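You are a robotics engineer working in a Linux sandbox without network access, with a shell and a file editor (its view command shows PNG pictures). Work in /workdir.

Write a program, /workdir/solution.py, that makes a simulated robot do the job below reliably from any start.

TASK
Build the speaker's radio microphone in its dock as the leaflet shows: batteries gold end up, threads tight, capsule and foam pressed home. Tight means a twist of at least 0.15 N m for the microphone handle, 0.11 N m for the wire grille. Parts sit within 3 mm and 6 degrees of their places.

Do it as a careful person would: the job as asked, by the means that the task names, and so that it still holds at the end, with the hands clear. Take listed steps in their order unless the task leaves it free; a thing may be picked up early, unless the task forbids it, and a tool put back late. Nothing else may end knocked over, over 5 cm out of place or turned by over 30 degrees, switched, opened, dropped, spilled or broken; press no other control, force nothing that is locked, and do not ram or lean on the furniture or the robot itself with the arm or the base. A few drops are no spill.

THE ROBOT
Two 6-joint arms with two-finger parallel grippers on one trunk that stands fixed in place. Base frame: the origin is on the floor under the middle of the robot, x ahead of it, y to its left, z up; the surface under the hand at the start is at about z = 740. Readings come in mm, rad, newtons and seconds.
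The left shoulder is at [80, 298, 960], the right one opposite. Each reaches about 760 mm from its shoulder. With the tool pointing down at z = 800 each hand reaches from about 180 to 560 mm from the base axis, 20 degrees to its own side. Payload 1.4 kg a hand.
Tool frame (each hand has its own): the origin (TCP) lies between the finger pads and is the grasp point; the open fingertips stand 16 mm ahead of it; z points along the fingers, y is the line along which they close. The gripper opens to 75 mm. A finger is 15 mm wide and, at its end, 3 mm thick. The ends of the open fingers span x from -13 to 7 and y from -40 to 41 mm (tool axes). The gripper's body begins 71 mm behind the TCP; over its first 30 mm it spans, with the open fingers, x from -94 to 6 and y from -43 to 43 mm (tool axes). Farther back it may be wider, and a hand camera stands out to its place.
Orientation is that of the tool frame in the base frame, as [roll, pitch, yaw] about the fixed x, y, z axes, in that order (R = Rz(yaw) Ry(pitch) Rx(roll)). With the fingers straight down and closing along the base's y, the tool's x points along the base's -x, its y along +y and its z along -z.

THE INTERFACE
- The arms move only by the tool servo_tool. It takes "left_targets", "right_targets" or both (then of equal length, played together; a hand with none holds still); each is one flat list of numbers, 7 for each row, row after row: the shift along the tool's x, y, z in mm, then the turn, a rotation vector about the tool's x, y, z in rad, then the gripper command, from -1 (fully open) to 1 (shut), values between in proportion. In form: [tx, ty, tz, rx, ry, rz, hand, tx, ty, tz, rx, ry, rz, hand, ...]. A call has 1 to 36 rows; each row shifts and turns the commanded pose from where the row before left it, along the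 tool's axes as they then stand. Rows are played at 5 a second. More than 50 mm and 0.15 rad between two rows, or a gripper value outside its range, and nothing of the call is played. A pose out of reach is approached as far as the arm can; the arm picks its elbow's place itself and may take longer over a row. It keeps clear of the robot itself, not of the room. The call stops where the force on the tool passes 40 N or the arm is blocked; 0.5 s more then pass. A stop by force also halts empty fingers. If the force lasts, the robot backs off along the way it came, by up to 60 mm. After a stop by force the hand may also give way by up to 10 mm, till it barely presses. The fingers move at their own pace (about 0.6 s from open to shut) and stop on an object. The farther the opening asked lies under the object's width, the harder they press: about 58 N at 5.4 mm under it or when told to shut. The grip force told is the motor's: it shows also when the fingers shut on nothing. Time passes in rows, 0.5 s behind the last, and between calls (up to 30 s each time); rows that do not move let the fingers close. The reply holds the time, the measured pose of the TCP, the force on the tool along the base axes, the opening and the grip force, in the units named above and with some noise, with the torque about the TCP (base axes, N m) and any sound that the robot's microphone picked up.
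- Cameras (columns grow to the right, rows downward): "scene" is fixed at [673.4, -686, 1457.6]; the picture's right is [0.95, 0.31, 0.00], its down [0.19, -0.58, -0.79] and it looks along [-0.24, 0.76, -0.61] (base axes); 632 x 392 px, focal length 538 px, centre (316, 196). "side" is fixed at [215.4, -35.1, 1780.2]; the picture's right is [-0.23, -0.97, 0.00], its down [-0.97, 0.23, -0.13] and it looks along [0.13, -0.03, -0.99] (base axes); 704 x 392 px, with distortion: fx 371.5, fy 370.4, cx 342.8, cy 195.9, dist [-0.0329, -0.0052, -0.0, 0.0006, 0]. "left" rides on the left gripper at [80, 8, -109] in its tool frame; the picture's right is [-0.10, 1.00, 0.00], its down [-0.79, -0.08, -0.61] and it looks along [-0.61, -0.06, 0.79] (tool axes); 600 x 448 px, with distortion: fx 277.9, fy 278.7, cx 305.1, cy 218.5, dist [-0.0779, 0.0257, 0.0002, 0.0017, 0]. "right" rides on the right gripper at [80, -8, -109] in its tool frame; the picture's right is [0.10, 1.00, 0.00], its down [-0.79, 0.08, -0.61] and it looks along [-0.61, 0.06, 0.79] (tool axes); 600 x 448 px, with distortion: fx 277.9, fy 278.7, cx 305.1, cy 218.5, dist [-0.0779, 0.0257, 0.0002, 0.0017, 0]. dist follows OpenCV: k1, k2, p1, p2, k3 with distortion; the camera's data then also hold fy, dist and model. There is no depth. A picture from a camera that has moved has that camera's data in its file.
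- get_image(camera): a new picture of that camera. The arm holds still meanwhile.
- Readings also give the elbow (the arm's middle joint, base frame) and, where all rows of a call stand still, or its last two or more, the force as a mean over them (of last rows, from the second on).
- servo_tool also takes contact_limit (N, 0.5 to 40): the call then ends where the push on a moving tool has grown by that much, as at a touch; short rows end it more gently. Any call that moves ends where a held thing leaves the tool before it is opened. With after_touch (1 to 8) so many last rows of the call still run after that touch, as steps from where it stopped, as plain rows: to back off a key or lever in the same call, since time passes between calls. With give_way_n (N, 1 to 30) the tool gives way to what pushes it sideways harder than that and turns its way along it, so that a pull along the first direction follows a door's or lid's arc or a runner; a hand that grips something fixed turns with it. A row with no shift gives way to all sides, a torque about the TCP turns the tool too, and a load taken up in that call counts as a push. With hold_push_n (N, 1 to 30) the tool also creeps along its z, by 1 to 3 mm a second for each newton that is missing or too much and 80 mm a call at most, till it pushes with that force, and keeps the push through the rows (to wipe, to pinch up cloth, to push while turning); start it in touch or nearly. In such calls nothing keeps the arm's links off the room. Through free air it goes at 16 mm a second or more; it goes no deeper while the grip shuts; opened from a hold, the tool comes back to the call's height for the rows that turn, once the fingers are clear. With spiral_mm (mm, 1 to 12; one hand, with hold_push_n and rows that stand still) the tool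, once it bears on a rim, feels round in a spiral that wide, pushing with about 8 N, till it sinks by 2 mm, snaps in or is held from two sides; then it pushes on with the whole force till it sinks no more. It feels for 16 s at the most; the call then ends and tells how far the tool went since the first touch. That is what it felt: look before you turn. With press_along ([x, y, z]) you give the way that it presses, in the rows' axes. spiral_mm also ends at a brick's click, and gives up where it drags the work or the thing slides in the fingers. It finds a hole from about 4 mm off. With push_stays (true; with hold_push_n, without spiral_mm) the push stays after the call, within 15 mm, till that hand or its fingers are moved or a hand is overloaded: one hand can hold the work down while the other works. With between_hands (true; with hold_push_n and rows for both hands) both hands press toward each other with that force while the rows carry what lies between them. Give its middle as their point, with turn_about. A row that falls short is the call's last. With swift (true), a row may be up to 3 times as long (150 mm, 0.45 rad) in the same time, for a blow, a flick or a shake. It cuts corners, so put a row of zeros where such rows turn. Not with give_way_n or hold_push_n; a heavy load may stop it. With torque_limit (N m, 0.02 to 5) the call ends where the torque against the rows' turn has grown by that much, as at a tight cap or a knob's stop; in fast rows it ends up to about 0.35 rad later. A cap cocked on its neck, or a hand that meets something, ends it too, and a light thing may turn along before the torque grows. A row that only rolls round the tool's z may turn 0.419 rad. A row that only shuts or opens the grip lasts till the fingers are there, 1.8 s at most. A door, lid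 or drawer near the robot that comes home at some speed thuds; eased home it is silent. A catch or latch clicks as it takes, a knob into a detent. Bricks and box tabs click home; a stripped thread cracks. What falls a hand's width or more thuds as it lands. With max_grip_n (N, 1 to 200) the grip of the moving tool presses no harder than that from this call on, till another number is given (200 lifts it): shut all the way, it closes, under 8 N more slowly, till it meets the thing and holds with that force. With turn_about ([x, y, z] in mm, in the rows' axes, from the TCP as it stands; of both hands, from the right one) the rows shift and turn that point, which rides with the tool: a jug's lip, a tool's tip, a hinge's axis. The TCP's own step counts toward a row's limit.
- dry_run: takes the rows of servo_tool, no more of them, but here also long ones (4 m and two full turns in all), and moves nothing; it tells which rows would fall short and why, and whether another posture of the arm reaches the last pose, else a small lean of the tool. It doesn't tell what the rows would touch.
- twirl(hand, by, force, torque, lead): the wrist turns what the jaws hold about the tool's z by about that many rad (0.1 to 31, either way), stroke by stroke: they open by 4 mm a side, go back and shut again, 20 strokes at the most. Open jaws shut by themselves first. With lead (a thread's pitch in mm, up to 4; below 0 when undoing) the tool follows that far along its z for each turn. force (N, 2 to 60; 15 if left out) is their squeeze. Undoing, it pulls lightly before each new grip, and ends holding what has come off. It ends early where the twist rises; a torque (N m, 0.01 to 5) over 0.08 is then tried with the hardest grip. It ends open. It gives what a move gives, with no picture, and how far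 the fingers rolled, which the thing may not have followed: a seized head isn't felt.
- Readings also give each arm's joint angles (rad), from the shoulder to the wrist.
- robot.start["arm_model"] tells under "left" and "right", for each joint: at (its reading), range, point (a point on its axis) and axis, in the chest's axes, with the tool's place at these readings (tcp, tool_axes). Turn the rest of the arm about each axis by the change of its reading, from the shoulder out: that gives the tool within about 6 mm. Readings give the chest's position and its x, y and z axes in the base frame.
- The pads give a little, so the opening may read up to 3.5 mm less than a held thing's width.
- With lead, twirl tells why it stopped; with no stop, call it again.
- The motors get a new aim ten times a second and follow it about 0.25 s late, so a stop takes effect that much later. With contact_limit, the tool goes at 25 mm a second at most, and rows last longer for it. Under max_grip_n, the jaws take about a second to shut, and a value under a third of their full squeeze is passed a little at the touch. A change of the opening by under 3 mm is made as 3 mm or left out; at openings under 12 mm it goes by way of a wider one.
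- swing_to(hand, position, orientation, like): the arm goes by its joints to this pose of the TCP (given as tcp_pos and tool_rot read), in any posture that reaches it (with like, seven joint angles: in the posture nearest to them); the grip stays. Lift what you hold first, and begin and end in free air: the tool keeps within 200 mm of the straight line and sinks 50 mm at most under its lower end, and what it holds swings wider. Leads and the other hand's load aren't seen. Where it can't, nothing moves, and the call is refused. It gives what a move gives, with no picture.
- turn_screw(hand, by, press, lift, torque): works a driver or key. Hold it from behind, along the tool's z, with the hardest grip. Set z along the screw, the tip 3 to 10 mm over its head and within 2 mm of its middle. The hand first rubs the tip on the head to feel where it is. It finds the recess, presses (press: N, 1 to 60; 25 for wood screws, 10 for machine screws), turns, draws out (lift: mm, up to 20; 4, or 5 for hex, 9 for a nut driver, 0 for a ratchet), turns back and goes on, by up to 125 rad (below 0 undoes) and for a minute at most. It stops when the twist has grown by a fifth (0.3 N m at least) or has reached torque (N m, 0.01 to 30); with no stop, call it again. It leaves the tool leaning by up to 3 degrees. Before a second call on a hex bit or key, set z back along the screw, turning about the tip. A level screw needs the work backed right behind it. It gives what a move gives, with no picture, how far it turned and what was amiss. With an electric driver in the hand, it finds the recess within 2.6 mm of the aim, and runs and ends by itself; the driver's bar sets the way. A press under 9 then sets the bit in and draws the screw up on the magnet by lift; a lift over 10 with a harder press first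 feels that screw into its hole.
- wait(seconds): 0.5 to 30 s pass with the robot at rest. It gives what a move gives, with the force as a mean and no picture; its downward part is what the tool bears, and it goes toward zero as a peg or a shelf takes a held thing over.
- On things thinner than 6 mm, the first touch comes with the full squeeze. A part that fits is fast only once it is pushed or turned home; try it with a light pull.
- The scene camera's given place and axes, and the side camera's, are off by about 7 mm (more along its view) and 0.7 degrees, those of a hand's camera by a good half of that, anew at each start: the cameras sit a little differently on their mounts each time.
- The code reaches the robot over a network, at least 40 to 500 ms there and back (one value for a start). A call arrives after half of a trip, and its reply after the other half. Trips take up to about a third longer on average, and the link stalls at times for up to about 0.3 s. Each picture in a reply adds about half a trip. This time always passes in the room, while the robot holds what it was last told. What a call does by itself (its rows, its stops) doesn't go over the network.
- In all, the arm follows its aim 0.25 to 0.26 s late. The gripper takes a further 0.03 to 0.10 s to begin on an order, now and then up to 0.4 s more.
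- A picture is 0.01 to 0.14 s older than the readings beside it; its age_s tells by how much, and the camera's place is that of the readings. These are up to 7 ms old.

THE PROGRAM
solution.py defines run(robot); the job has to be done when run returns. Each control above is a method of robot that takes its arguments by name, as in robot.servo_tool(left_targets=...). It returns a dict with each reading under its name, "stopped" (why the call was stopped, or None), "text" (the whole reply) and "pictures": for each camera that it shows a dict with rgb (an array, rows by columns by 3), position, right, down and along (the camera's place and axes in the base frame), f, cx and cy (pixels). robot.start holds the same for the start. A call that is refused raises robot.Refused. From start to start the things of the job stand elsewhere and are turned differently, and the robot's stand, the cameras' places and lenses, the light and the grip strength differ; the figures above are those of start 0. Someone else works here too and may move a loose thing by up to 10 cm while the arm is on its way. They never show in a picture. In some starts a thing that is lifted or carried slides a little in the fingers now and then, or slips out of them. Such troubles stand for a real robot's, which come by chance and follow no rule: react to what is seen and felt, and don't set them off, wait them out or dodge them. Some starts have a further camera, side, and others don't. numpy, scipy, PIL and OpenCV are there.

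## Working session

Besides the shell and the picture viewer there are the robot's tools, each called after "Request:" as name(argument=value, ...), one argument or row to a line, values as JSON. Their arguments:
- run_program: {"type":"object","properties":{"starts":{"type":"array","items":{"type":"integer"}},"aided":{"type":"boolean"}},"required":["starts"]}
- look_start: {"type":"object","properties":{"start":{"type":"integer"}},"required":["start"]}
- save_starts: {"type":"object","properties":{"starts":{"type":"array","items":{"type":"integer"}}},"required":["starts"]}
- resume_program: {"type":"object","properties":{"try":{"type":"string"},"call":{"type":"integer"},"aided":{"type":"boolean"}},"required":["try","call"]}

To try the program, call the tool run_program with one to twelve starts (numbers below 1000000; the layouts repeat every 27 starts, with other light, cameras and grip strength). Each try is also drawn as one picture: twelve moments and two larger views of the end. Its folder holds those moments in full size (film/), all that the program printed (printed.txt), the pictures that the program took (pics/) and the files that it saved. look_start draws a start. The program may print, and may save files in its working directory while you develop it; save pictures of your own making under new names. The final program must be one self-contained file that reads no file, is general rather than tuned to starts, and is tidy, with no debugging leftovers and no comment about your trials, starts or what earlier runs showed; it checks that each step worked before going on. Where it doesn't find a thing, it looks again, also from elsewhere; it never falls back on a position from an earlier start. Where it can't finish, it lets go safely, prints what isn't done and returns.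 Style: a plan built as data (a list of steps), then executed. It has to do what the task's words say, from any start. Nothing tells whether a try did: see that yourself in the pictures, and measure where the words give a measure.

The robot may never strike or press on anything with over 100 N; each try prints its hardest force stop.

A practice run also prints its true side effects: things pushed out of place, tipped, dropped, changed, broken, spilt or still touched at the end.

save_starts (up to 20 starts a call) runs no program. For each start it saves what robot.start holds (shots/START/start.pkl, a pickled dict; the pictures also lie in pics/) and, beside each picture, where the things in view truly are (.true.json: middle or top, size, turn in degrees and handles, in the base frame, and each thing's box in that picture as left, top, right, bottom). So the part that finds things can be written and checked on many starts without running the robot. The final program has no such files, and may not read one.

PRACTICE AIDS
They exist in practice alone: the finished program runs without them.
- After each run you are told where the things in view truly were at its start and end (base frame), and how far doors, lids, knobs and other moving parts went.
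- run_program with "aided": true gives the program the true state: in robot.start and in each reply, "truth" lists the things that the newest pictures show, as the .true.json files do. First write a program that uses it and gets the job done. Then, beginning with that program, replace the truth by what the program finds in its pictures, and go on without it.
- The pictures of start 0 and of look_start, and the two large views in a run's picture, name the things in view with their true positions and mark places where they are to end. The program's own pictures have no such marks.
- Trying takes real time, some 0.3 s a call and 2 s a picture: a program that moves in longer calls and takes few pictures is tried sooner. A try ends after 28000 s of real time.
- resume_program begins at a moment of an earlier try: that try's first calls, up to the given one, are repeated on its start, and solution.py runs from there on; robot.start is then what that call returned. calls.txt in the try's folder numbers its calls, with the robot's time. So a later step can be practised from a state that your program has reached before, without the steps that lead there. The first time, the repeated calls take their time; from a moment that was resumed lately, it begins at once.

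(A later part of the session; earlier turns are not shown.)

```bash
cd /workdir && cat src/f_arm.py src/g_cell.py
```

```text
# ---------------------------------------------------------------- an arm and its hand

MOUNTS = {'left': frame([80.2, 8., -109.4], rot([-.4963, -.5472, 1.6014])),
          'right': frame([80.2, -7.9, -108.4], rot([-.5334, -.4836, 1.4152]))}
FULL_OPENING = 75.
WEIGHTS = {'dock': 3.2, 'handle': 1.}
DEAD_BAND = np.array([3, 13, 4, 2, 3.5, 4.5]) * 1e-3
STIFFNESS = np.array([80, 80, 80, 10, 10, 10])
OFFSET_DOUBT = np.array([12, 15, 15, 60, 25, 45]) * 1e-3
SAG, SAG_DOUBT = np.array([0, 1, 1, 8, 8, 0]) * 1e-3, np.array([0, 2, 3, 6, 6, 6]) * 1e-3
SLOP = np.array([1.8, 1, 1, 1.5, 1.5, 2]) * 1e-3
LEANS = frame(R=rot([size * axis for size in (0, .015, .03, .06, .1, .15, .22, .3)
                     for axis in (*turn(Z, np.arange(8) * np.pi / 4)[:, :3, 0], Z, -Z)]))


class Setback(Exception):
    """An attempt failed in a way that another attempt may mend."""


def hand_balls(opening):
    """Spheres that fill the hand, in tool axes: x, y, z, radius."""
    balls = [(x, y, -86, 16) for x in (-79, -56, -32, -9) for y in (-28, 0, 28)]
    balls += [(-44, 0, -120, 31), (-44, 0, -160, 34), (86, 0, -117, 24)] + [(x, 0, -120, 8) for x in (5, 25, 45)]
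    for z, back, inner, r in ((13.7, -5.7, 0, 1.5), (7, -12, .2, 2.1), (-1, -19, .4, 2.7), (-11, -28, .7, 3.5),
                              (-22, -39, 1.5, 5), (-35, -51, 2.5, 7), (-50, -70, 3.6, 10), (-63, -94, 3.6, 13)):
        for x in np.linspace(back + r, 6.7 - r, 2 if z > 10 else 3 if z > -5 else 4):
            balls += [(x, side * (opening / 2 + inner + r), z, r) for side in (-1, 1)]
    return np.array(balls, float)


class Arm:
    """Joint angles `q` here are the links' true angles; `reading` is what the motors tell."""

    def __init__(self, name, start, belief):
        self.name, self.belief, self.side = name, belief, 1 if name == 'left' else -1
        self.chain = Chain(start['arm_model'][name], start['chest position'])
        self.base = Thing(belief, 'base')
        self.base.put(None, frame(self.chain.foot), [12, 10, 6, .008, .012, .002])
        self.slot = belief.enrol(self, 18)
        belief.cov[self.slot, self.slot] = np.diag(np.r_[OFFSET_DOUBT, SAG_DOUBT, SLOP] ** 2)
        self.errors, self.usual_weight = np.r_[np.zeros(6), SAG, np.zeros(6)], self.chain.weight(self.chain.at)
        self.camera = Thing(belief, 'camera')
        self.camera.put(self, MOUNTS[name], [2.5, 2.5, 4.5, .005, .005, .005])
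        self.fingers = {side: Thing(belief, 'finger', shape, frame(), self) for side, shape in FINGERS.items()}
        self.palm = Thing(belief, 'palm', PALM, frame(), self)
        self.reading, self.load, self.opening, self.camera_offsets = self.chain.at, None, FULL_OPENING, []
        self.read(start)
        self.read_camera(start['pictures'][name])
        self.aim, self.lag, self.droop = self.reading, np.zeros(6), np.zeros(6)

    def read(self, reply):
        name = self.name
        self.width, self.force = reply[name + '_gripper_width'], np.array(reply[name + '_force'])
        self.twist = reply[name + '_ft_torque'][2]
        self.told = frame(reply[name + '_tcp_pos'], Rotation.from_euler('xyz', reply[name + '_tool_rot']).as_matrix())
        for side, thing in self.fingers.items():
            thing.pose = frame([0, side * self.width / 2, 0])
        joints, finer = np.array(reply[name + '_joint angles'])[JOINTS], self.chain.ik(self.told)
        self.moved_to(finer if np.abs(finer - joints).max() < .01 else joints)

    def read_camera(self, data):
        """The camera's place tells whether the arm has crept since the last reading."""
        axes = rot(rotvec(np.transpose([data['right'], data['down'], data['along']])))
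        told = frame(data['position'], axes) @ inv(MOUNTS[self.name])
        self.camera_offsets.append((told - self.told)[:3, 3])
        told = frame(-np.median(self.camera_offsets, 0)) @ told
        if norm(unstep(inv(self.told) @ told) * [1, 1, 1, 150, 150, 150]) > 1:
            self.moved_to(self.reading + np.nan_to_num(self.chain.ik(told) - self.chain.ik(self.told)))

    def moved_to(self, reading):
        """The slop in the joints is drawn anew, the more so the farther they went."""
        keep, slop = np.ones(len(self.belief.cov)), np.arange(self.slot.stop - 6, self.slot.stop)
        moved = np.abs(reading - self.reading).max()
        keep[slop] = np.exp(-moved / .4 - min(moved / .05, .15))
        self.errors[12:] *= keep[slop]
        self.belief.cov *= np.outer(keep, keep)
        self.belief.cov[slop, slop] += (1 - keep[slop] ** 2) * SLOP ** 2
        self.reading, self.weight = reading, self.chain.weight(reading) - self.usual_weight
        self.correct(np.zeros(len(keep)))

    def error(self, weight):
        return self.errors[:6] + self.errors[6:12] * weight + self.errors[12:]

    def correct(self, change):
        self.errors = self.errors + change[self.slot]
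        self.q = self.reading + self.error(self.weight)
        self.stand = self.base.pose @ frame(-self.chain.foot)
        self.pose, self.twists = self.fk(self.q), adjoint(self.stand) @ self.chain.twists(self.q)

    def world(self):
        return self.pose

    def jacobian(self):
        J = self.base.jacobian()
        J[:, self.slot] = np.c_[self.twists, self.twists * self.weight, self.twists]
        return J

    def fk(self, q):
        return self.stand @ self.chain.fk(q)

    def ik(self, T):
        return self.chain.ik(inv(self.stand) @ T)

    def room(self, q):
        return self.chain.room(q - self.errors[:6])

    def reach(self, T):
        """The joint angles for a tool pose, which is leant a little if it lies just out of reach."""
        q = self.ik(frame(T[:3, 3]) @ LEANS @ frame(R=T[:3, :3]))
        fine = self.room(q) > .005
        if not fine.any():
            raise Setback(f'the {self.name} hand does not reach')
        return q[fine.argmax()]

    def balls(self, q, opening):
        """Centres of the spheres that fill the hand and the links, and their radii."""
        chain, hand = self.chain, hand_balls(opening)
        L, P = [self.stand @ T for T in chain.links(q)], chain.points
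        limbs = [(3, chain.wrist + 62 * chain.axes[4], 42), (3, P[3], 52)]
        limbs += [(2, P[2] + t * (P[3] - P[2]), 42) for t in (0, .25, .5, .75)]
        limbs += [(1, P[1] + t * (P[2] - P[1]), 42) for t in (-.15, .1, .35, .6)]
        centres = np.concatenate([apply(L[5] @ chain.tool, hand[:, :3]),
                                  np.stack([apply(L[k], c) for k, c, _ in limbs], -2)], -2)
        return centres, np.r_[hand[:, 3], [r for _, _, r in limbs]]

    def strain(self, q, push):
        """How far the aims must lie off the joints to bear the load, or to press down with `push` N."""
        tool = self.chain.fk(q)
        point = apply(tool @ self.load.pose, self.load.shape.middle) if self.load else tool[:3, 3]
        force = (WEIGHTS.get(self.load.name, 0) - push if self.load else -push) * Z
        return self.chain.twists(q).T @ np.r_[force, np.cross(point, force)] / 1000 / STIFFNESS

    def aims(self, path, pace=1., push=0.):
        """The motors' aims, row by row, along a path of joint angles, with friction and droop allowed for."""
        out, at, lag = [], self.reading, self.lag
        for q in path:
            goal = q - self.error(self.chain.weight(q) - self.usual_weight)
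            lag = np.where(np.abs(goal - at) > .0025, DEAD_BAND * np.sign(goal - at), lag)
            first, last = out[-1] if out else self.aim, goal + lag + self.droop + self.strain(goal, push)
            T = self.chain.fk(np.linspace(first, last, 9))
            shift = norm(np.diff(T[:, :3, 3], axis=0)).max() * 8
            angle = norm(rotvec((inv(T[:-1]) @ T[1:])[:, :3, :3])).max() * 8
            out += list(np.linspace(first, last, int(max(shift / 40, angle / .135) / pace) + 2)[1:])
            at = goal
        return np.array(out), lag

    def rows(self, poses):
        grip = float(np.clip(1 - 2 * self.opening / FULL_OPENING, -1, 1))
        return [[*map(float, unstep(inv(a) @ b)), grip] for a, b in zip(poses, poses[1:])]
# ---------------------------------------------------------------- the robot at its table

PARTS = ['dock', 'barrel', 'battery', 'battery', 'handle', 'six-sided ring', 'channel ring', 'capsule', 'grille', 'foam']
FIXTURES = ['cell holder', 'capsule holder']
SHELF = block(250, 920, 790, 865, 45)


class Cell:
    """Moves the arms clear of what is known, and keeps the belief up to date from pictures."""

    def __init__(self, robot):
        self.robot, self.belief = robot, Belief()
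        self.arms = [Arm(name, robot.start, self.belief) for name in ('left', 'right')]
        self.things = [Thing(self.belief, name, SHAPES[name]) for name in PARTS + FIXTURES]
        self.low, self.high = np.array([150., -450.]), np.array([480., 450.])
        self.reply, self.heard = robot.start, ''

    def other(self, arm):
        return self.arms[arm is self.arms[0]]

    def call(self, control, **arguments):
        self.reply = getattr(self.robot, control)(**arguments)
        self.heard += str(self.reply.get('heard', ''))
        for arm in self.arms:
            arm.read(self.reply)
        return self.reply

    def play(self, arm, rows, **options):
        """Plays rows; tells why they stopped, or None."""
        for i in range(0, len(rows), 36):
            flat = [number for row in rows[i:i + 36] for number in row]
            stopped = self.call('servo_tool', **{arm.name + '_targets': flat}, **options)['stopped']
            if stopped:
                arm.aim = arm.reading
                return stopped
        return None

    def follow(self, arm, path, pace=1., free=True, push=0., **options):
        """Moves along joint angles. In free air, what the arm misses its goal by is learnt as droop."""
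        aims, lag = arm.aims(path, pace, push)
        stopped = self.play(arm, arm.rows(arm.chain.fk(np.vstack([arm.aim, aims]))), **options)
        arm.lag = lag
        if not stopped:
            arm.aim = aims[-1]
            if free and arm.force[2] < 4:
                miss = path[-1] - arm.q
                arm.droop = np.clip(arm.droop + np.where(np.abs(miss) > .012, .9, .4) * miss, -.06, .06)
        elif 'torque' not in stopped:
            raise Setback(f'the {arm.name} arm was stopped: {stopped}')
        return stopped

    def slide(self, arm, goal, pace=1., **options):
        """Moves the tool along a straight line."""
        start = arm.world()
        swing = rotvec(goal[:3, :3] @ start[:3, :3].T)
        t = np.linspace(0, 1, int(max(norm((goal - start)[:3, 3]) / 20, norm(swing) / .2)) + 2)[1:, None]
        poses = frame(start[:3, 3] + t * (goal - start)[:3, 3], rot(t * swing) @ start[:3, :3])
        return self.follow(arm, [arm.reach(T) for T in poses], pace, **options)

    def settle(self, arm, goal, within=1.5, tries=3):
        for _ in range(tries):
            if norm(unstep(inv(goal) @ arm.world()) * [1, 1, 1, 80, 80, 50]) > within:
                self.follow(arm, [arm.reach(goal)])

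    def grip(self, arm, opening, **options):
        arm.opening = float(np.clip(opening, 0, FULL_OPENING))
        self.play(arm, arm.rows([frame()] * 2), **options)

    def clearance(self, arm, q, opening, ignore=(), load=None, alone=False):
        """The least gap, mm, between the arm in each posture and everything else; `load` is points in tool axes."""
        P, r = arm.balls(q, opening)
        hand, own = slice(0, len(r) - 10), slice(len(r) - 4, len(r))
        gaps = [(norm(P[:, hand, None] - P[:, None, own]) - r[hand, None] - r[own]).min((1, 2))]
        if load is not None:
            P, r = np.concatenate([apply(arm.fk(q), load), P], 1), np.r_[np.zeros(len(load)), r]
        if not alone:
            other = self.other(arm)
            Q, s = other.balls(other.q, other.width)
            Q, s, big = Q[s > 9], s[s > 9], r > 9
            gaps.append((norm(P[:, big, None] - Q) - r[big, None] - s).min((1, 2)) - 25)
        x, y, height = P[..., 0], P[..., 1], P[..., 2] - TABLE
        beside = np.maximum(self.low[1] - y, y - self.high[1])
        field = np.min([(self.high[0] + 15 + .7 * height - x) * .8, np.maximum(60 - beside, height - 90)], 0)
        gaps += [(field - r).min(1), (SHELF.gap(P) - r)[:, :-4].min(1)]
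        gaps.append((height - r * np.where(r > 4, 1.4, 1))[:, r > 0].min(1) * 2 + 6)
        for thing in self.things:
            if thing.pose is not None and thing not in ignore and thing is not arm.load:
                gaps.append((thing.shape.gap(apply(inv(thing.world()), P)) - r).min(1))
        return np.min(gaps, 0)

    def route(self, arm, goal):
        """The shortest clear way by the joints to that posture, over up to two stops."""
        start, opening = arm.q, max(arm.width, arm.opening)
        load = apply(arm.load.pose, arm.load.shape.skin) if arm.load else None
        stops = []
        for q in (start, goal):
            T = arm.fk(q)
            inward = unit((arm.base.pose[:3, 3] - T[:3, 3]) * [1, 1, 0])
            stops += [arm.ik(frame(up * Z + back * inward) @ T)
                      for up, back in ((50, 0), (110, 0), (170, 0), (0, 70), (70, 70), (140, 140), (50, -60))]
            stops += [np.r_[q[0], *bends, np.pi / 2, q[5]] for bends in ((0, 1.7, 1.35), (.1, 1.25, 1.1), (.5, .85, .8))]
        stops = [q for q in stops if arm.room(q) > .02]
        ways = [[]] + [[a] for a in stops] + [[a, b] for a in stops for b in stops if a is not b]
        ways = [np.array([start, *way, goal]) for way in ways]
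        ends = self.clearance(arm, np.array([start, goal]), opening, load=load)
        best, best_slack = None, -np.inf
        for way in sorted(ways, key=lambda w: norm(np.diff(w, axis=0) * [1, 1, 1, .6, .6, .3]).sum()):
            Q = np.vstack([np.linspace(a, b, int(np.abs((b - a) * [1, 1, 1, .6, .6, .4]).max() / .04) + 2)
                           for a, b in zip(way, way[1:])])
            P = arm.fk(Q)[:, :3, 3]
            need = np.min([0 * P[:, 0] + 30, *(ends[i] - 3 + .2 * norm(P - P[i]) for i in (0, -1))], 0)
            slack = (self.clearance(arm, Q, opening, load=load) - need).min()
            if load is not None:
                slack = min(slack, (apply(arm.fk(Q), load)[..., 2].min(1) - TABLE - need + 10).min())
            if slack > best_slack:
                best, best_slack = way[1:], slack
            if slack >= 0:
                break
        if best_slack < -12:
            raise Setback(f'the {arm.name} arm has no clear way')
        return best

    def travel(self, arm, goal):
        self.follow(arm, self.route(arm, goal))

    def park(self, arm):
        goal = arm.ik(frame(arm.base.pose[:3, 3] * [1, 1, 0] + 1010 * Z) @ turn(Z, .9 * arm.side) @ frame(240 * X) @ DOWN)
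        if np.abs(goal - arm.q).max() > .2:
            self.travel(arm, goal)

    def bodies(self):
        return self.things + [body for arm in self.arms for body in (arm.palm, *arm.fingers.values())]

    def look(self, arm):
        """Takes a picture and fuses all that is recognised in it."""
        data = self.robot.get_image(camera=arm.name)['pictures'][arm.name]
        arm.read_camera(data)
        view = View(Picture(data), arm.camera, self.bodies())
        view.seen = {}
        if not arm.load:
            for thing in arm.fingers.values():
                fit = view.fit(thing)
                if fit and fit.score > .6:
                    view.adopt(thing, fit)
        view.align(self.things)
        known = [t for t in self.things if t.pose is not None]
        for thing in sorted(known, key=lambda t: -t.shape.size / norm(apply(view.placed(t), t.shape.middle))):
            fit = view.track(thing)
            if fit:
                view.seen[thing] = fit
        return view

    def survey_poses(self, arm):
        for x, y, z, yaw, tilt in ((290, 330, 980, 0, 0), (420, 340, 980, 15, 25), (440, 190, 960, -40, 28),
                                   (400, 30, 950, -15, 25), (280, 30, 960, -55, 0), (270, 170, 970, 15, -3)):
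            yield frame([x, y * arm.side, z]) @ turn(Z, np.radians(yaw) * arm.side) @ turn(Y, -np.radians(tilt)) @ DOWN
```

```bash
cd /workdir && cat src/i_handling.py
```

```text
# ---------------------------------------------------------------- choosing grasps

Grip = namedtuple('Grip', 'width force heights slant')
GRIPS = {
    'dock': Grip(62, 58, [24], .9), 'barrel': Grip(36, 45, [56, 42], .7), 'battery': Grip(13.4, 25, [42, 28], .7),
    'handle': Grip(38, 58, [66, 45], 1.6), 'six-sided ring': Grip(44, 1, [5], .6), 'channel ring': Grip(39.7, 15, [5], .6),
    'capsule': Grip(22.4, 45, [20], 1.6), 'grille': Grip(47.4, 40, [27], .6), 'foam': Grip(58.5, 3, [20], .8),
}
SPINS = turn(Z, np.arange(24) * np.pi / 12)
PITCHES = np.radians([0, 7, -7, *range(15, 136, 15), *range(-15, -136, -15)])
PAD_SPOTS = [(0, 0), (0, 6), (0, 11), (2, 13), (-2, 13)]
HOP = 7.
Goal = namedtuple('Goal', 'pose rise')
Choice = namedtuple('Choice', 'cost arm grasp opening stop')


def grasps(name, opening):
    """Tool poses on a part, by spin and kind, with the cost of each and each kind's slant to the part's axis."""
    kinds = [(h, pitch, x, ahead) for h in GRIPS[name].heights for pitch in PITCHES for x, ahead in PAD_SPOTS]
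    h, pitch, x, ahead = np.transpose(kinds)
    G = frame(h[:, None] * Z) @ turn(Y, pitch) @ DOWN @ frame(-np.c_[x, 0 * x, ahead])
    balls = hand_balls(opening + 7 * (name == 'six-sided ring'))
    clear = (SHAPES[name].gap(apply(G, balls[:, :3])) - balls[:, 3]).min(1) > 1
    on_flats = (np.arange(24) % 4 == 2) | (SHAPES[name].folds != 6)
    cost = np.where(on_flats[:, None], ahead / 12 + .1 * (h != h[0]), np.inf)
    return SPINS[:, None] @ G[clear], cost[:, clear], np.abs(pitch[clear])


def resting(shape, place, heading=0., slope=0.):
    """A pose on the table: the shape's middle over `place`, its axis leaning by `slope` toward `heading`."""
    R = turn(Z, heading) @ turn(Y, slope)
    return frame([*place[:2], TABLE - apply(R, shape.points - shape.middle)[:, 2].min()]) @ R @ frame(-shape.middle)


def raised(T, by):
    return frame(np.asarray(by, float)[..., None] * Z) @ T


def headroom(shape, W, T):
    """How far the hand must rise from T for its fingertips to clear a shape at W."""
    top = apply(W, shape.skin)[..., 2].max(-1)
    return np.maximum(top - apply(T, [[-6, 0, 15], [7, 0, 15]])[..., 2].min(-1) + 14, 40)


class Planner(Cell):
    """Finds the hand and grasp that bring a part to its goal, by way of the table where no single grasp serves."""

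    def stack(self):
        return [t for t in self.things if t.name == 'dock' or isinstance(t.parent, Thing)]

    def strain(self, arm, T, rise, opening):
        """A cost for working at each tool pose and `rise` above it; endless where that cannot be done."""
        balls = hand_balls(opening)
        lowest = (T[..., 2, :3] @ balls[:, :3].T - balls[:, 3] * np.where(balls[:, 3] > 4, 1.5, 1)).min(-1)
        fine = (lowest + T[..., 2, 3] > TABLE + .4) & (T[..., 2, 2] < .05)
        T, rise = T[fine], np.broadcast_to(rise, fine.shape)[fine]
        cost = np.full(fine.shape, np.inf)
        if len(T):
            room = np.minimum(arm.room(arm.ik(T)), arm.room(arm.ik(raised(T, rise))))
            cost[fine] = np.where(room > .03, 8 * np.maximum(.15 - room, 0) + 2 * (1 + T[:, 2, 2]), np.inf)
        return cost

    def crowding(self, arm, T, rise, opening, own=(), close=()):
        """A cost for the nearness of things on the way down to each tool pose; fingers may come near `close` ones."""
        gap = np.full(len(T), np.inf)
        for share in (0, .5, 1):
            q = np.nan_to_num(arm.ik(raised(T, share * np.asarray(rise))))
            gap = np.minimum(gap, self.clearance(arm, q, opening, [*own, *close], alone=True))
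        balls = hand_balls(opening)
        for thing in close:
            if thing not in own:
                gaps = thing.shape.gap(apply(inv(thing.world()) @ raised(T, 3), balls[:, :3])) - balls[:, 3]
                gap = np.minimum(gap, (gaps + np.where(balls[:, 3] < 4, 3, -3)).min(1).clip(max=5) * 3 - 6)
        return np.where(gap > 3, np.maximum(14 - gap, 0) / 5, np.inf)

    def workable(self, arm, T, rise, opening, own=(), close=()):
        cost = self.strain(arm, T, rise, opening)
        fine = np.isfinite(cost)
        if fine.any():
            cost[fine] += self.crowding(arm, T[fine], np.broadcast_to(rise, fine.shape)[fine], opening, own, close)
        return cost

    def free_spots(self, thing, margin):
        """Places on the table among the things, with the gap that a thing's middle would have there."""
        xs, ys = (np.arange(self.low[i] + margin, self.high[i] - margin, 15) for i in (0, 1))
        P = np.stack(np.meshgrid(xs, ys, [TABLE + 5]), -1).reshape(-1, 3)
        others = [t for t in self.things if t.pose is not None and t is not thing and not t.parent]
        gaps = [norm((P - t.middle())[:, :2]) - t.shape.radius - 45 * (t.name == 'dock')
                if t.pose[2, 2] > .9 and t.name in PARTS else t.shape.gap(apply(inv(t.pose), P)) for t in others]
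        return P, np.min(gaps, 0)

    def way_stations(self, thing):
        """Poses in which a part may be set down to be taken anew, upright or lying, each with a cost."""
        P, gap = self.free_spots(thing, 25)
        gap = gap - max(thing.shape.size, 30)
        reach = np.sort([norm((P - arm.base.pose[:3, 3])[:, :2]) for arm in self.arms], 0)
        cost = np.maximum(45 - gap, 0) / 12 + np.maximum(reach[1] - 430, 0) / 120 + np.abs(reach[0] - 380) / 150
        cost[gap < 8] = np.inf
        may_lie = thing.world()[2, 2] < .9 and 'ring' not in thing.name
        stations = []
        for rank in range(8):
            i = cost.argmin()
            if np.isfinite(cost[i]):
                extra = max(45 - gap[i], 0) / 12
                stations.append((resting(thing.shape, P[i]), extra))
                if rank < 3 and may_lie:
                    stations += [(resting(thing.shape, P[i], heading, np.pi / 2), extra)
                                 for heading in np.arange(8) * np.pi / 4]
                cost[norm(P - P[i]) < 70] = np.inf
        return stations

    def options(self, thing, goal, opening):
        """All grasps, and by arm, spin and kind the cost of taking the part so, of going on from there, and where to."""
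        grip, shape = GRIPS[thing.name], thing.shape
        G, grasp_cost, slant = grasps(thing.name, opening)

        def strains(pose):
            T = pose @ G
            return np.array([self.strain(arm, T, headroom(shape, pose, T), opening) for arm in self.arms])

        now = strains(thing.world()) + grasp_cost
        T, fit = goal.pose @ G, slant <= grip.slant
        rise = np.maximum(headroom(shape, goal.pose, T), goal.rise)
        end = np.full(now.shape, np.inf)
        for a, arm in enumerate(self.arms):
            end[a][:, fit] = self.workable(arm, T[:, fit], rise[:, fit], grip.width + 8, [thing], self.stack())
        end += 4 * (slant / grip.slant) ** 2
        onward = free_end = end.min(1, keepdims=True)
        stops = [(None, np.tile(np.minimum(end[:, :12], end[:, 12:]), (1, 2, 1)) if thing.name == 'barrel' else free_end)]
        yield G, now, stops
        stations = self.way_stations(thing)
        there = [strains(pose).min(1, keepdims=True) + extra for pose, extra in stations]
        for _ in range(2):
            rest = [(cost + grasp_cost.min(0) + onward).min() + HOP for cost in there]
            onward = np.min([free_end] + [cost + r for cost, r in zip(there, rest)], 0)
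        yield G, now, stops + [(pose, cost + r) for (pose, _), cost, r in zip(stations, there, rest)]

    def choose(self, thing, goal):
        best, W = Choice(np.inf, None, None, None, None), thing.world()
        for spare, penalty in ((22, 0), (9, 4)):
            opening = min(GRIPS[thing.name].width + spare, FULL_OPENING)
            for G, now, stops in self.options(thing, goal, opening):
                onward = np.array([np.broadcast_to(cost, now.shape) for _, cost in stops])
                for a, arm in enumerate(self.arms):
                    total = now[a] + onward[:, a].min(0) + penalty
                    order = np.argsort(total, None)
                    for first in range(0, len(order), 100):
                        i = np.unravel_index(order[first:first + 100], total.shape)
                        if total[i][0] < best.cost:
                            T = W @ G[i]
                            near = self.stack() if thing.parent else ()
                            cost = total[i] + self.crowding(arm, T, headroom(thing.shape, W, T), opening, [thing], near)
                            k = cost.argmin()
                            if cost[k] < best.cost:
                                stop = stops[onward[:, a, i[0][k], i[1][k]].argmin()][0]
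                                best = Choice(cost[k], arm, G[i][k], opening, stop)
                if best.cost < HOP + 2 + penalty:
                    return best
        if best.arm is None:
            raise Setback(f'no hand can take the {thing.name}')
        return best

    def shadow(self, thing, P):
        """What it would cost the grasp of a part to have the microphone standing at each of those places."""
        opening, W = min(GRIPS[thing.name].width + 12, FULL_OPENING), thing.world()
        G, grasp_cost, slant = grasps(thing.name, opening)
        T, grasp_cost = W @ G, grasp_cost + np.where(slant > GRIPS[thing.name].slant, HOP, 0)
        costs = []
        for arm in self.arms:
            cost = self.strain(arm, T, 40, opening) + grasp_cost
            fine = np.flatnonzero(np.isfinite(cost))
            fine = fine[::len(fine) // 150 + 1]
            if len(fine):
                poses = T.reshape(-1, 4, 4)[fine]
                cost = cost.ravel()[fine] + self.crowding(arm, poses, 40, opening, [thing, self.things[0]])
                centres, r = arm.balls(arm.ik(poses), opening)
                for C, c in zip(centres[:, r > 6], cost):
                    width = np.where(C[:, 2] - r[r > 6] < TABLE + 25, 56, 28) + r[r > 6] - 300 * (C[:, 2] > TABLE + 270)
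                    gap = (norm(P[:, None, :2] - C[:, :2]) - width).min(1)
                    costs.append(c + np.where(gap > 4, np.maximum(30 - gap, 0) / 10, 30))
        costs = np.min(costs + [np.full(len(P), 40)], 0)
        return costs - costs.min()

    def site(self, dock):
        """Where the dock should stand: in good reach from above, and out of the way to the other parts."""
        P, gap = self.free_spots(dock, 45)
        P, gap = np.vstack([P[gap > 64], dock.middle()]), np.r_[gap[gap > 64], 100]
        reach = np.sort([norm((P - arm.base.pose[:3, 3])[:, :2]) for arm in self.arms], 0)
        cost = np.maximum(reach[0] - 330, 0) ** 2 / 800 + np.maximum(270 - reach[0], 0) / 15
        cost += np.maximum(reach[1] - 480, 0) / 40 + np.maximum(90 - gap, 0) / 10 + np.maximum(290 - P[:, 0], 0) / 15
        cost[:-1] += 4
        for thing in self.things[1:len(PARTS)]:
            if thing.pose is not None:
                cost += self.shadow(thing, P)
        return frame([*P[cost.argmin(), :2], TABLE])

    def measure_field(self):
        P = np.vstack([apply(t.world(), t.shape.skin) if t.world()[2, 2] > .9 else t.middle()
                       for t in self.things if t.pose is not None])
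        self.low, self.high = P[:, :2].min(0), P[:, :2].max(0)


# ---------------------------------------------------------------- picking and placing

class Handler(Planner):
    def come_down(self, arm, goal):
        """Lowers the open hand, the last stretch slowly."""
        self.slide(arm, raised(goal, 9), .45)
        self.slide(arm, goal, .15)
        self.settle(arm, goal, 2.2, 2)
        if norm((arm.world() - goal)[:3, 3]) > 6:
            raise Setback(f'something is in the way of the {arm.name} hand')

    def holds(self, arm, thing):
        return -12 < arm.width - GRIPS[thing.name].width < 5 and arm.width > 7

    def pick(self, arm, thing, grasp, opening):
        self.park(self.other(arm))
        arm.opening = opening
        planned = thing.world() @ grasp
        rise = headroom(thing.shape, thing.world(), planned)
        self.travel(arm, arm.reach(raised(planned, rise)))
        self.confirm(arm, thing)
        goal = thing.world() @ grasp
        if norm((goal - planned)[:3, 3]) > 8:
            raise Setback(f'the {thing.name} has moved')
        self.settle(arm, raised(goal, rise), 4, 1)
        self.come_down(arm, goal)
        self.grip(arm, 0, max_grip_n=GRIPS[thing.name].force)
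        if not self.holds(arm, thing):
            raise Setback(f'the {thing.name} was missed')
        held = inv(arm.world()) @ thing.world()
        axis = held[:3, 2]
        held = turn(np.cross(axis, unit(axis * [1, 0, 1])), 1., apply(held, thing.shape.middle)) @ held
        held[1, 3] = 0
        thing.put(arm, held, [1, .3, .8, .01, .025, .03], frame())
        arm.load = thing
        self.slide(arm, raised(goal, rise), .5)
        self.settle(arm, raised(goal, rise), 6, 2)
        self.confirm(arm, thing)

    def carry(self, arm, poses, rise):
        """Brings the held part over the best of those poses, and tells which that is."""
        thing = arm.load
        T = poses @ inv(thing.pose)
        cost = self.workable(arm, T, np.maximum(headroom(thing.shape, poses, T), rise), arm.width + 8, [thing], self.stack())
        cost += .3 * np.abs(np.nan_to_num(arm.ik(T)[:, 5]))
        i = cost.argmin()
        if not np.isfinite(cost[i]):
            raise Setback(f'the {thing.name} cannot be put there as it is held')
        self.travel(arm, arm.reach(raised(T[i], rise)))
        self.confirm(arm, thing)
        return i

    def let_go(self, arm, thing, spare=16):
        """Opens, and lifts the hand clear of the part."""
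        self.grip(arm, GRIPS[thing.name].width + spare)
        arm.load = None
        self.slide(arm, raised(arm.world(), headroom(thing.shape, thing.world(), arm.world())), .45)

    def set_down(self, arm, pose):
        thing = arm.load
        pose = pose @ SPINS[self.carry(arm, pose @ SPINS, 40)]
        goal = pose @ inv(thing.pose)
        self.slide(arm, raised(goal, 8), .45)
        self.settle(arm, raised(goal, 8), 3, 1)
        self.slide(arm, raised(goal, -2.5), .12, free=False)
        self.follow(arm, [arm.q], free=False, push=WEIGHTS.get(thing.name, 0) + .5)
        thing.lay(pose, 3, .06)
        self.let_go(arm, thing)
        self.confirm(arm, thing)

    def fetch(self, thing, goal):
        """Gets a part into a hand that can take it to its goal."""
        for _ in range(5):
            choice = self.choose(thing, goal)
            self.pick(choice.arm, thing, choice.grasp, choice.opening)
            if choice.stop is None:
                return choice.arm
            self.set_down(choice.arm, choice.stop)
        raise Setback(f'the {thing.name} does not come into a fit grasp')

    def confirm(self, arm, thing):
        return self.look(arm)
```

```bash
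cd /workdir && cat src/j_mating.py src/k_job.py tools/dev.py tools/ideal.py tools/common.py tools/collect.py
```

```text
# ---------------------------------------------------------------- joining parts

Mate = namedtuple('Mate', 'mouth rest')
MATES = {'barrel': Mate(20.3, 0), 'battery': Mate(38, 18), 'handle': Mate(11, 3.5), 'six-sided ring': Mate(26.6, 0),
         'channel ring': Mate(18.3, 0), 'capsule': Mate(8.6, .6), 'grille': Mate(8.7, 4), 'foam': Mate(24, 1)}
OVERHANG = {'handle': 12, 'grille': 23, 'foam': 14}
TIP = frame([-.5, 0, -15.2])


class Builder(Handler):
    def jostle(self):
        """After a touch the dock may have shifted, and the barrel has come back upright in it."""
        for thing in self.stack():
            if thing.name == 'dock':
                thing.loosen(thing.spread([.7, .7, 0, 0, 0, .01]))
            elif thing.name == 'barrel':
                thing.put(thing.parent, thing.seat, [.3, .3, .2, .004, .004, .025])

    def line_up(self, arm, goal):
        """Holds the part at a goal that each new picture may correct."""
        for _ in range(3):
            self.slide(arm, goal(), .3)
            self.settle(arm, goal(), 1.3, 2)
            self.confirm(arm, arm.load)
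            if norm(unstep(inv(goal()) @ arm.world()) * [1, 1, 1, 60, 60, 30]) < 2.2:
                break

    def insert(self, arm, host, seat):
        """Lowers the held part onto its host, feeling for the way in where it lands on the rim."""
        thing = arm.load
        mouth, rest = MATES[thing.name]

        def tool(height, shift=(0, 0)):
            return frame([*shift, height]) @ host.world() @ seat @ inv(thing.pose)

        def height():
            return (arm.world() - tool(0))[2, 3]

        self.line_up(arm, lambda: tool(mouth + OVERHANG.get(thing.name, 0) + 6))
        for attempt in range(10):
            shift = min(.3 * attempt, 1.5) * turn(Z, 2.4 * attempt)[:2, 0]
            inside = mouth - min(3.5, (mouth - rest) / 2) + .15 * attempt
            if attempt or thing.name in OVERHANG:
                self.line_up(arm, lambda: tool(mouth + 5))
            self.slide(arm, tool(mouth - 8, shift), .1, free=False)
            for radius in (2, 3.5):
                if height() > inside:
                    ring = radius * turn(Z, np.arange(9) * np.pi / 4 + attempt)[:, :2, 0]
                    self.follow(arm, [arm.reach(tool(mouth - 7, s)) for s in (*ring, (0, 0))], free=False)
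            if height() < inside:
                self.slide(arm, tool(rest - 3), .12, free=False)
                if height() < rest + 4:
                    return
            self.jostle()
        raise Setback(f'the {thing.name} does not go in')

    def place(self, thing, host, seat):
        """Takes a part to its seat on the host and leaves it there."""
        mouth, rest = MATES[thing.name]
        rise = mouth + OVERHANG.get(thing.name, 0) + 18 - rest
        arm = self.fetch(thing, Goal(raised(host.world() @ seat, rest), rise))
        seats = seat @ (SPINS[::12] if thing.name == 'barrel' else SPINS)
        seat = seats[self.carry(arm, raised(host.world() @ seats, rest), rise)]
        self.insert(arm, host, seat)
        self.follow(arm, [arm.q], free=False, push=WEIGHTS.get(thing.name, 0) + .5)
        thing.seat = seat
        thing.put(host, raised(seat, rest * (thing.name != 'battery')), [.3, .3, .6, .008, .008, .1])
        self.jostle()
        self.let_go(arm, thing, 8 if thing.name == 'battery' else 14)
        return arm

    def best_stroke(self, thing, opening):
        """The arm and the longest run of tool poses, clockwise, in which a hand can turn a part on the stack."""
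        grip, count, best = GRIPS[thing.name], 60, (0, None, None)
        upright = frame(thing.world()[:3, 3])
        for arm in self.arms:
            for pitch in PITCHES[:4].tolist() + [-PITCHES[3], .5, -.5]:
                T = upright @ turn(Z, -np.arange(count) * 2 * np.pi / count) @ frame(grip.heights[0] * Z) @ turn(Y, pitch) @ DOWN
                fine = np.isfinite(self.workable(arm, T, 6, opening, self.stack()))
                for first in np.flatnonzero(fine & ~np.roll(fine, 1)):
                    length = np.roll(fine, -first).argmin()
                    worth = length / (1 + 5 * abs(pitch))
                    if worth > best[0] and length > 5:
                        best = worth, arm, np.roll(T, -first, 0)[:length]
        if best[1] is None:
            raise Setback(f'no hand can turn the {thing.name}')
        return best[1:]

    def screw(self, thing, torque):
        """Runs a part down its thread stroke by stroke, then tightens it in small steps till the wrist feels the torque."""
        opening = GRIPS[thing.name].width + 14
        arm, stroke = self.best_stroke(thing, opening)
        rises = headroom(thing.shape, thing.world(), stroke)
        entry = (self.strain(arm, stroke, rises, opening).clip(max=50) + np.arange(len(stroke)) / 100).argmin()
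        self.park(self.other(arm))
        arm.opening = opening
        self.travel(arm, arm.reach(raised(stroke[entry], rises[entry])))
        stroke = inv(frame(thing.world()[:3, 3])) @ stroke
        self.confirm(arm, thing)
        stroke = frame(thing.world()[:3, 3]) @ stroke
        self.come_down(arm, stroke[entry])
        path = np.array([arm.reach(T) for T in stroke])
        for _ in range(60):
            at = norm(path - arm.q).argmin()
            if at:
                self.follow(arm, path[at - 1::-1])
            self.grip(arm, 0, max_grip_n=58)
            if not self.holds(arm, thing):
                raise Setback(f'the {thing.name} is not where it should be turned')
            tight = self.stroke(arm, thing, path, torque)
            self.grip(arm, opening)
            if tight or thing.turned > 30:
                break
        thing.put(thing.parent, thing.seat, [.3, .3, .5, .006, .006, .1])
        self.jostle()
        self.let_go(arm, thing, 14)
        if not tight:
            raise Setback(f'the thread of the {thing.name} does not take')
        return arm

    def stroke(self, arm, thing, path, torque):
        """One turn of the wrist; the push keeps the dock from turning along. Tells whether the thread is tight."""
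        at, slack = 0., 9
        while at < len(path) - 1.6:
            before = at
            if slack > 6:
                self.follow(arm, path[int(at) + 1:], free=False, push=4, torque_limit=.1)
                at, slack = float(norm(path - arm.q).argmin()), 0
            else:
                at += .55
                self.follow(arm, [path[int(at)] + at % 1 * (path[int(at) + 1] - path[int(at)])], free=False, push=13)
                slack = 0 if arm.twist > .12 else slack + 1
                if arm.twist > torque:
                    self.follow(arm, [arm.q], free=False)
                    return True
            thing.turned += (at - before) * np.pi / 30
        self.follow(arm, [arm.q], free=False)
        return False

    def press(self, thing, opening):
        """Presses a part home with the fingertips, harder and harder till it snaps."""
        top = frame(apply(thing.world(), (thing.shape.height - opening / 10) * Z))
        T = (top @ SPINS[:, None] @ turn(Y, PITCHES[:4]) @ DOWN @ TIP).reshape(-1, 4, 4)
        costs = [self.workable(arm, T, 25, opening, self.stack()) + 25 * (1 + T[:, 2, 2]) for arm in self.arms]
        a, i = np.unravel_index(np.argmin(costs), np.shape(costs))
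        if not np.isfinite(costs[a][i]):
            raise Setback(f'no hand can press the {thing.name}')
        arm, touch = self.arms[a], inv(thing.world()) @ T[i]
        self.park(self.other(arm))
        arm.opening = opening
        self.travel(arm, arm.reach(raised(T[i], 25)))
        self.confirm(arm, thing)
        touch = thing.world() @ touch
        self.slide(arm, raised(touch, 6), .3)
        self.settle(arm, raised(touch, 6), 1.5)
        self.slide(arm, raised(touch, -4), .1, free=False)
        q, level, push = arm.q, arm.world()[2, 3], 0.
        while arm.force[2] < (14 if 'snap' in self.heard else 31) and push < 48 and arm.world()[2, 3] > level - 16:
            push += 4
            self.follow(arm, [q], .3, free=False, push=push)
        pressed = 'snap' in self.heard or arm.force[2] >= 31
        self.follow(arm, [q], .5, free=False)
        thing.put(thing.parent, thing.seat, [.3, .3, .5, .006, .006, .1])
        self.jostle()
        self.slide(arm, raised(touch, 30), .45)
        if not pressed:
            raise Setback(f'the {thing.name} did not take the push')
        return arm
# ---------------------------------------------------------------- the job

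Step = namedtuple('Step', 'part host seat finish amount')
PLAN = [
    Step('dock', None, None, None, None),
    Step('barrel', 'dock', (0, 0, 9.3), None, None),
    Step('battery', 'barrel', (-7.98, 0, 39), None, None),
    Step('battery', 'barrel', (7.98, 0, 39), None, None),
    Step('handle', 'barrel', (0, 0, 65.8), 'screw', .35),
    Step('six-sided ring', 'handle', (0, 0, 78.2), None, None),
    Step('channel ring', 'handle', (0, 0, 87), None, None),
    Step('capsule', 'handle', (0, 0, 96.6), 'press', 4),
    Step('grille', 'handle', (0, 0, 96), 'screw', .3),
    Step('foam', 'grille', (0, 0, 13.5), 'press', 22),
]


class Job(Builder):
    def named(self, name):
        return next(t for t in self.things if t.name == name)

    def do(self, step, thing):
        if step.host is None:
            site = self.site(thing)
            if norm((site - thing.world())[:2, 3]) > 5:
                self.set_down(self.fetch(thing, Goal(site, 40)), site)
            return
        self.heard = ''
        arm = self.place(thing, self.named(step.host), frame(step.seat))
        self.confirm(arm, thing)
        if step.finish:
            arm = getattr(self, step.finish)(thing, step.amount)
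            self.confirm(arm, thing)
# development harness: loads src/*.py into one namespace, adds logging and truth helpers
import glob, pickle, time, sys, os
import types
if 'mic' not in sys.modules:
    sys.modules['mic'] = types.ModuleType('mic')
    for _f in sorted(glob.glob('/workdir/src/*.py')): exec(compile(open(_f).read(), _f, 'exec'), sys.modules['mic'].__dict__)
from mic import *
import mic
np.set_printoptions(precision=1, suppress=True, linewidth=170)
LONG = {'microphone dock': 'dock', 'battery barrel': 'barrel', 'slim battery': 'battery', 'six-sided ring': 'six-sided ring', 'channel ring': 'channel ring', 'microphone handle': 'handle', 'microphone capsule': 'capsule', 'wire grille': 'grille', 'foam windscreen': 'foam', 'cell holder': 'cell holder', 'capsule holder': 'capsule holder'}
def tpose(t):
    n = LONG[t['name']]; S = SHAPES[n]; yaw = np.radians(t['yaw'])
    if t['tilt'] < 45: return frame([*t['centre'][:2], t['foot_top_z'][0]]) @ turn(Z, yaw)
    c = np.array(t['centre'], float); c[2] = 740 + S.radius
    return frame(c) @ turn(Z, yaw + np.pi) @ turn(Y, np.pi / 2) @ frame(-S.middle)
class Spy:
    """wraps the robot; logs every call and reply"""
    def __init__(s, robot):
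        s.robot, s.start, s.Refused, s.log, s.T = robot, robot.start, robot.Refused, [('start', {}, robot.start)], {}
        s.note(robot.start)
    def note(s, r):
        t = r.get('truth') or []
        for n in set(x['name'] for x in t):
            if n in LONG: s.T[LONG[n]] = [x for x in t if x['name'] == n]
    def __getattr__(s, name):
        def f(**k):
            r = getattr(s.robot, name)(**k); s.log.append((name, k, r)); s.note(r)
            if r.get('stopped'): print('   [%d] stopped: %s' % (len(s.log) - 1, r['stopped']))
            return r
        return f
    def save(s): pickle.dump(s.log, open('log.pkl', 'wb'))
    def extra(s):
        return ' | '.join(l for l in s.log[-1][2]['text'].split('\n') if not l.startswith(('stops so', 'left_', 'right_', 'chest', 'time', 'left joints', 'right joints')))
class Replay:
    """plays a log back as a robot"""
    class Refused(Exception): pass
    def __init__(s, path): s.log = pickle.load(open(path, 'rb')); s.start = s.log[0][2]; s.i = 0
    def __getattr__(s, name):
        def f(**k):
            s.i += 1; assert s.log[s.i][0] == name, (s.i, name, s.log[s.i][0]); return s.log[s.i][2]
        return f
def seed(cell, truth, spread=8):
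    for t in truth or []:
        if t['name'] in LONG:
            same = [x for x in cell.things if x.name == LONG[t['name']]]; T = tpose(t)
            if any(x.pose is not None and (len(same) == 1 or norm(x.world()[:3, 3] - T[:3, 3]) < 35) for x in same): continue
            for x in same:
                if x.pose is None: x.lay(T, spread, .05); break
def draw(view, s=2, g=.7):
    pic = view.picture; im = cv2.resize((255 * (pic.rgb / 255.) ** g).astype(np.uint8), None, fx=s, fy=s, interpolation=cv2.INTER_CUBIC)
    for t in view.bodies:
        if t.pose is None or t.name == 'palm': continue
        o = view.outline(t.shape, view.placed(t), view.blockers(t), 3.5)
        if o:
            for u in o.pixels: cv2.circle(im, tuple(np.round((u + .5) * s - .5).astype(int)), 1, (255, 0, 255), -1)
    return im
def save(im, path): cv2.imwrite(path, im[..., ::-1])
def sheet(ims, cols, path):
    h = max(i.shape[0] for i in ims); w = max(i.shape[1] for i in ims); S = np.zeros(((len(ims) + cols - 1) // cols * h, cols * w, 3), np.uint8)
    for n, i in enumerate(ims): S[n // cols * h:n // cols * h + i.shape[0], n % cols * w:n % cols * w + i.shape[1]] = i
    save(S, path)
def replay_views(path, seeding=True):
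    """feeds a log's readings and pictures through the estimator (no grasps)"""
    R = Replay(path); c = Cell(R); seed(c, R.start.get('truth'))
    for i, (name, k, r) in enumerate(R.log[1:], 1):
        if name == 'get_image':
            if k['camera'] not in ('left', 'right'): continue
            R.i = i - 1; v = c.look(c.arms[k['camera'] == 'right']); yield c, v, r; seed(c, r.get('truth'))
        elif 'left_tcp_pos' in r:
            for a in c.arms: a.read(r)

def checkpoint(c, spy, tag):
    r, c.robot, rep, c.reply = c.robot, None, c.reply, None; c.calls = len(spy.log) - 1 + spy.__dict__.get('base', 0)
    pickle.dump(c, open(f'cp_{tag}.pkl', 'wb')); c.robot, c.reply = r, rep
    print(f'== checkpoint {tag} at call {c.calls}')
def restore(path, spy, calls=None):
    c = pickle.load(open(path, 'rb')); c.robot = spy; spy.base = calls or c.calls; c.reply = spy.start
    for t in c.things: t.shape = SHAPES[t.name]
    return c
def aided_survey(c, spy):
    seed(c, spy.start.get('truth'))
    for a in c.arms: c.park(a)
    for a in c.arms:
        for T in c.survey_poses(a):
            q = a.ik(T)
            if a.room(q) > .02: c.travel(a, q); c.look(a); seed(c, spy.log[-1][2].get('truth'))
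        c.park(a)
    c.measure_field()
def part(c, n, i=0): return [t for t in c.things if t.name == n][i]
def tell(c, spy, *things):
    for t in things:
        if t.name not in spy.T: continue
        W = t.world(); x = min(spy.T[t.name], key=lambda x: norm(x['centre'] - t.middle()))
        print('    %s est %s tilt %.1f yaw %.0f | true %s tilt %s yaw %s z %s' % (t.name, t.middle(), np.degrees(np.arccos(min(1, W[2, 2]))), np.degrees(np.arctan2(W[1, 0], W[0, 0])), x['centre'], x['tilt'], x['yaw'], x['foot_top_z']))
def scores(v): return ' '.join('%s %.2f' % (t.name[:7], f.score) for t, f in v.seen.items())

def tr(spy, *names): return ' '.join('%s %s z%s t%s y%.0f' % (n[:4], x['centre'][:2], x['foot_top_z'][0], x['tilt'], x['yaw']) for n in names for x in spy.T.get(n, []))
# runs the whole plan on an ideal robot with true poses: checks that every layout can be planned
exec(open('/workdir/tools/dev.py').read())
import json
class Ideal(Job):
    def follow(s,arm,path,pace=1.,free=True,push=0.,**k):
        arm.moved_to(path[-1]-arm.error(arm.chain.weight(path[-1])-arm.usual_weight)); arm.force=np.array([0,0,push])
        arm.twist=1 if s.now.turned>12 else 0
    def grip(s,arm,opening,**k): arm.opening=min(opening,75); arm.width=min(opening,75) if opening else GRIPS[s.now.name].width
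    def look(s,arm): pass
    def confirm(s,arm,thing): pass
    def choose(s,thing,goal):
        c=Job.choose(s,thing,goal); s.notes.append('%s%.0f%s'%(c.arm.name[0],c.cost,'' if c.opening>=min(75,GRIPS[thing.name].width+20) else 't')); return c
    def best_stroke(s,*a):
        r=Job.best_stroke(s,*a); s.notes.append('(%d)'%len(r[1])); return r
class R: pass
def layout(st):
    r=R(); r.start=pickle.load(open(f'/workdir/shots/{st}/start.pkl','rb')); c=Ideal(r)
    for f in glob.glob(f'/workdir/shots/{st}/**/*.true.json',recursive=True):
        d=json.load(open(f)); seed(c,d if isinstance(d,list) else d['things'],.3)
    return c
if __name__=='__main__':
  for st in [int(x) for x in sys.argv[1:]] or range(27):
    c=layout(st); t0=time.process_time(); line=[]; c.now=c.things[0]
    miss=[t.name for t in c.things if t.pose is None]
    c.measure_field()
    for a in c.arms: c.park(a)
    for step,thing in zip(PLAN,c.things):
        c.now=thing; c.notes=[]
        if thing.pose is None: continue
        try: c.do(step,thing)
        except Setback as e:
            c.notes.append('!!'+str(e))
            for a in c.arms: a.load=None; a.opening=a.width=75; a.moved_to(a.chain.ik(frame([250,a.side*480,1010])@turn(Z,.9*a.side)@DOWN))
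            if step.host: thing.seat=frame(step.seat); thing.put(c.named(step.host),thing.seat,np.zeros(6))
        line.append(thing.name[:3]+':'+'>'.join(c.notes))
    P=c.things[0].world()[:2,3]
    print(st,P.round(),'r%.0f'%min(norm(P-a.base.pose[:2,3]) for a in c.arms),' '.join(line),'%.0fs'%(time.process_time()-t0),miss or '',flush=True)
import pickle, json, glob, os, numpy as np, cv2
from PIL import Image
def load(s): return pickle.load(open(f'/workdir/shots/{s}/start.pkl','rb'))
def truth(s):
    out={}
    L=[]
    for f in glob.glob(f'/workdir/shots/{s}/pics/*.true.json'):
        for t in json.load(open(f))['things']:
            k=(t['name'],tuple(t['centre']))
            if k not in out: out[k]=t; L.append(t)
    return L
NAMES=['microphone dock','battery barrel','slim battery','six-sided ring','channel ring','microphone handle','microphone capsule','wire grille','foam windscreen','cell holder']
def sheet(ims,cols,path,scale=1):
    h=max(i.shape[0] for i in ims); w=max(i.shape[1] for i in ims)
    rows=(len(ims)+cols-1)//cols
    S=np.zeros((rows*h,cols*w,3),np.uint8)
    for n,i in enumerate(ims):
        S[n//cols*h:n//cols*h+i.shape[0],n%cols*w:n%cols*w+i.shape[1]]=i
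    if scale!=1: S=cv2.resize(S,None,fx=scale,fy=scale,interpolation=cv2.INTER_CUBIC if scale>1 else cv2.INTER_AREA)
    Image.fromarray(S).save(path)
# gathers pictures with camera poses (things pinned to the truth) into view/views.pkl
exec(open('/workdir/tools/dev.py').read())
out=[]
class One:
    def __init__(s,start): s.start=start
    def get_image(s,camera): return {'pictures':{camera:s.pic}}
for path,st in [('runs/005_start0',0),('runs/006_start5',5),('runs/006_start12',12),('runs/006_start22',22)]:
    L=pickle.load(open(path+'/log.pkl','rb')); start=pickle.load(open(f'shots/{st}/start.pkl','rb'))
    truth=[t for e in L for t in e['truth'] or []]
    for rounds in range(1):
        R=One(start); c=Cell(R); seed(c,truth,.4); T={t:t.pose.copy() for t in c.things if t.pose is not None}
        for e in L:
            if e['cam'] not in ('left','right'): continue
            a=c.arms[e['cam']=='right']
            for x in c.arms: x.read(e['r'])
            R.pic=e['pic']; v=c.look(a)
            moved=[t.name for t in T for x in e['truth'] if LONG.get(x['name'])==t.name and t.name!='battery' and norm(tpose(x)[:3,3]-T[t][:3,3])>1.5]
            out.append(dict(start=st,pic=e['pic'],C=a.camera.world(),things=[(t.name,i,t.world(),T[t],v.seen[t].score) for i,t in enumerate(c.things) if t in v.seen and t.name not in moved],
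               bodies=[(b.name,i,b.world(),-1 if b.shape is FINGERS[-1] else 1) for i,b in enumerate(c.bodies()) if b.pose is not None]))
    print(path,len(out))
pickle.dump(out,open('view/views.pkl','wb'))
```

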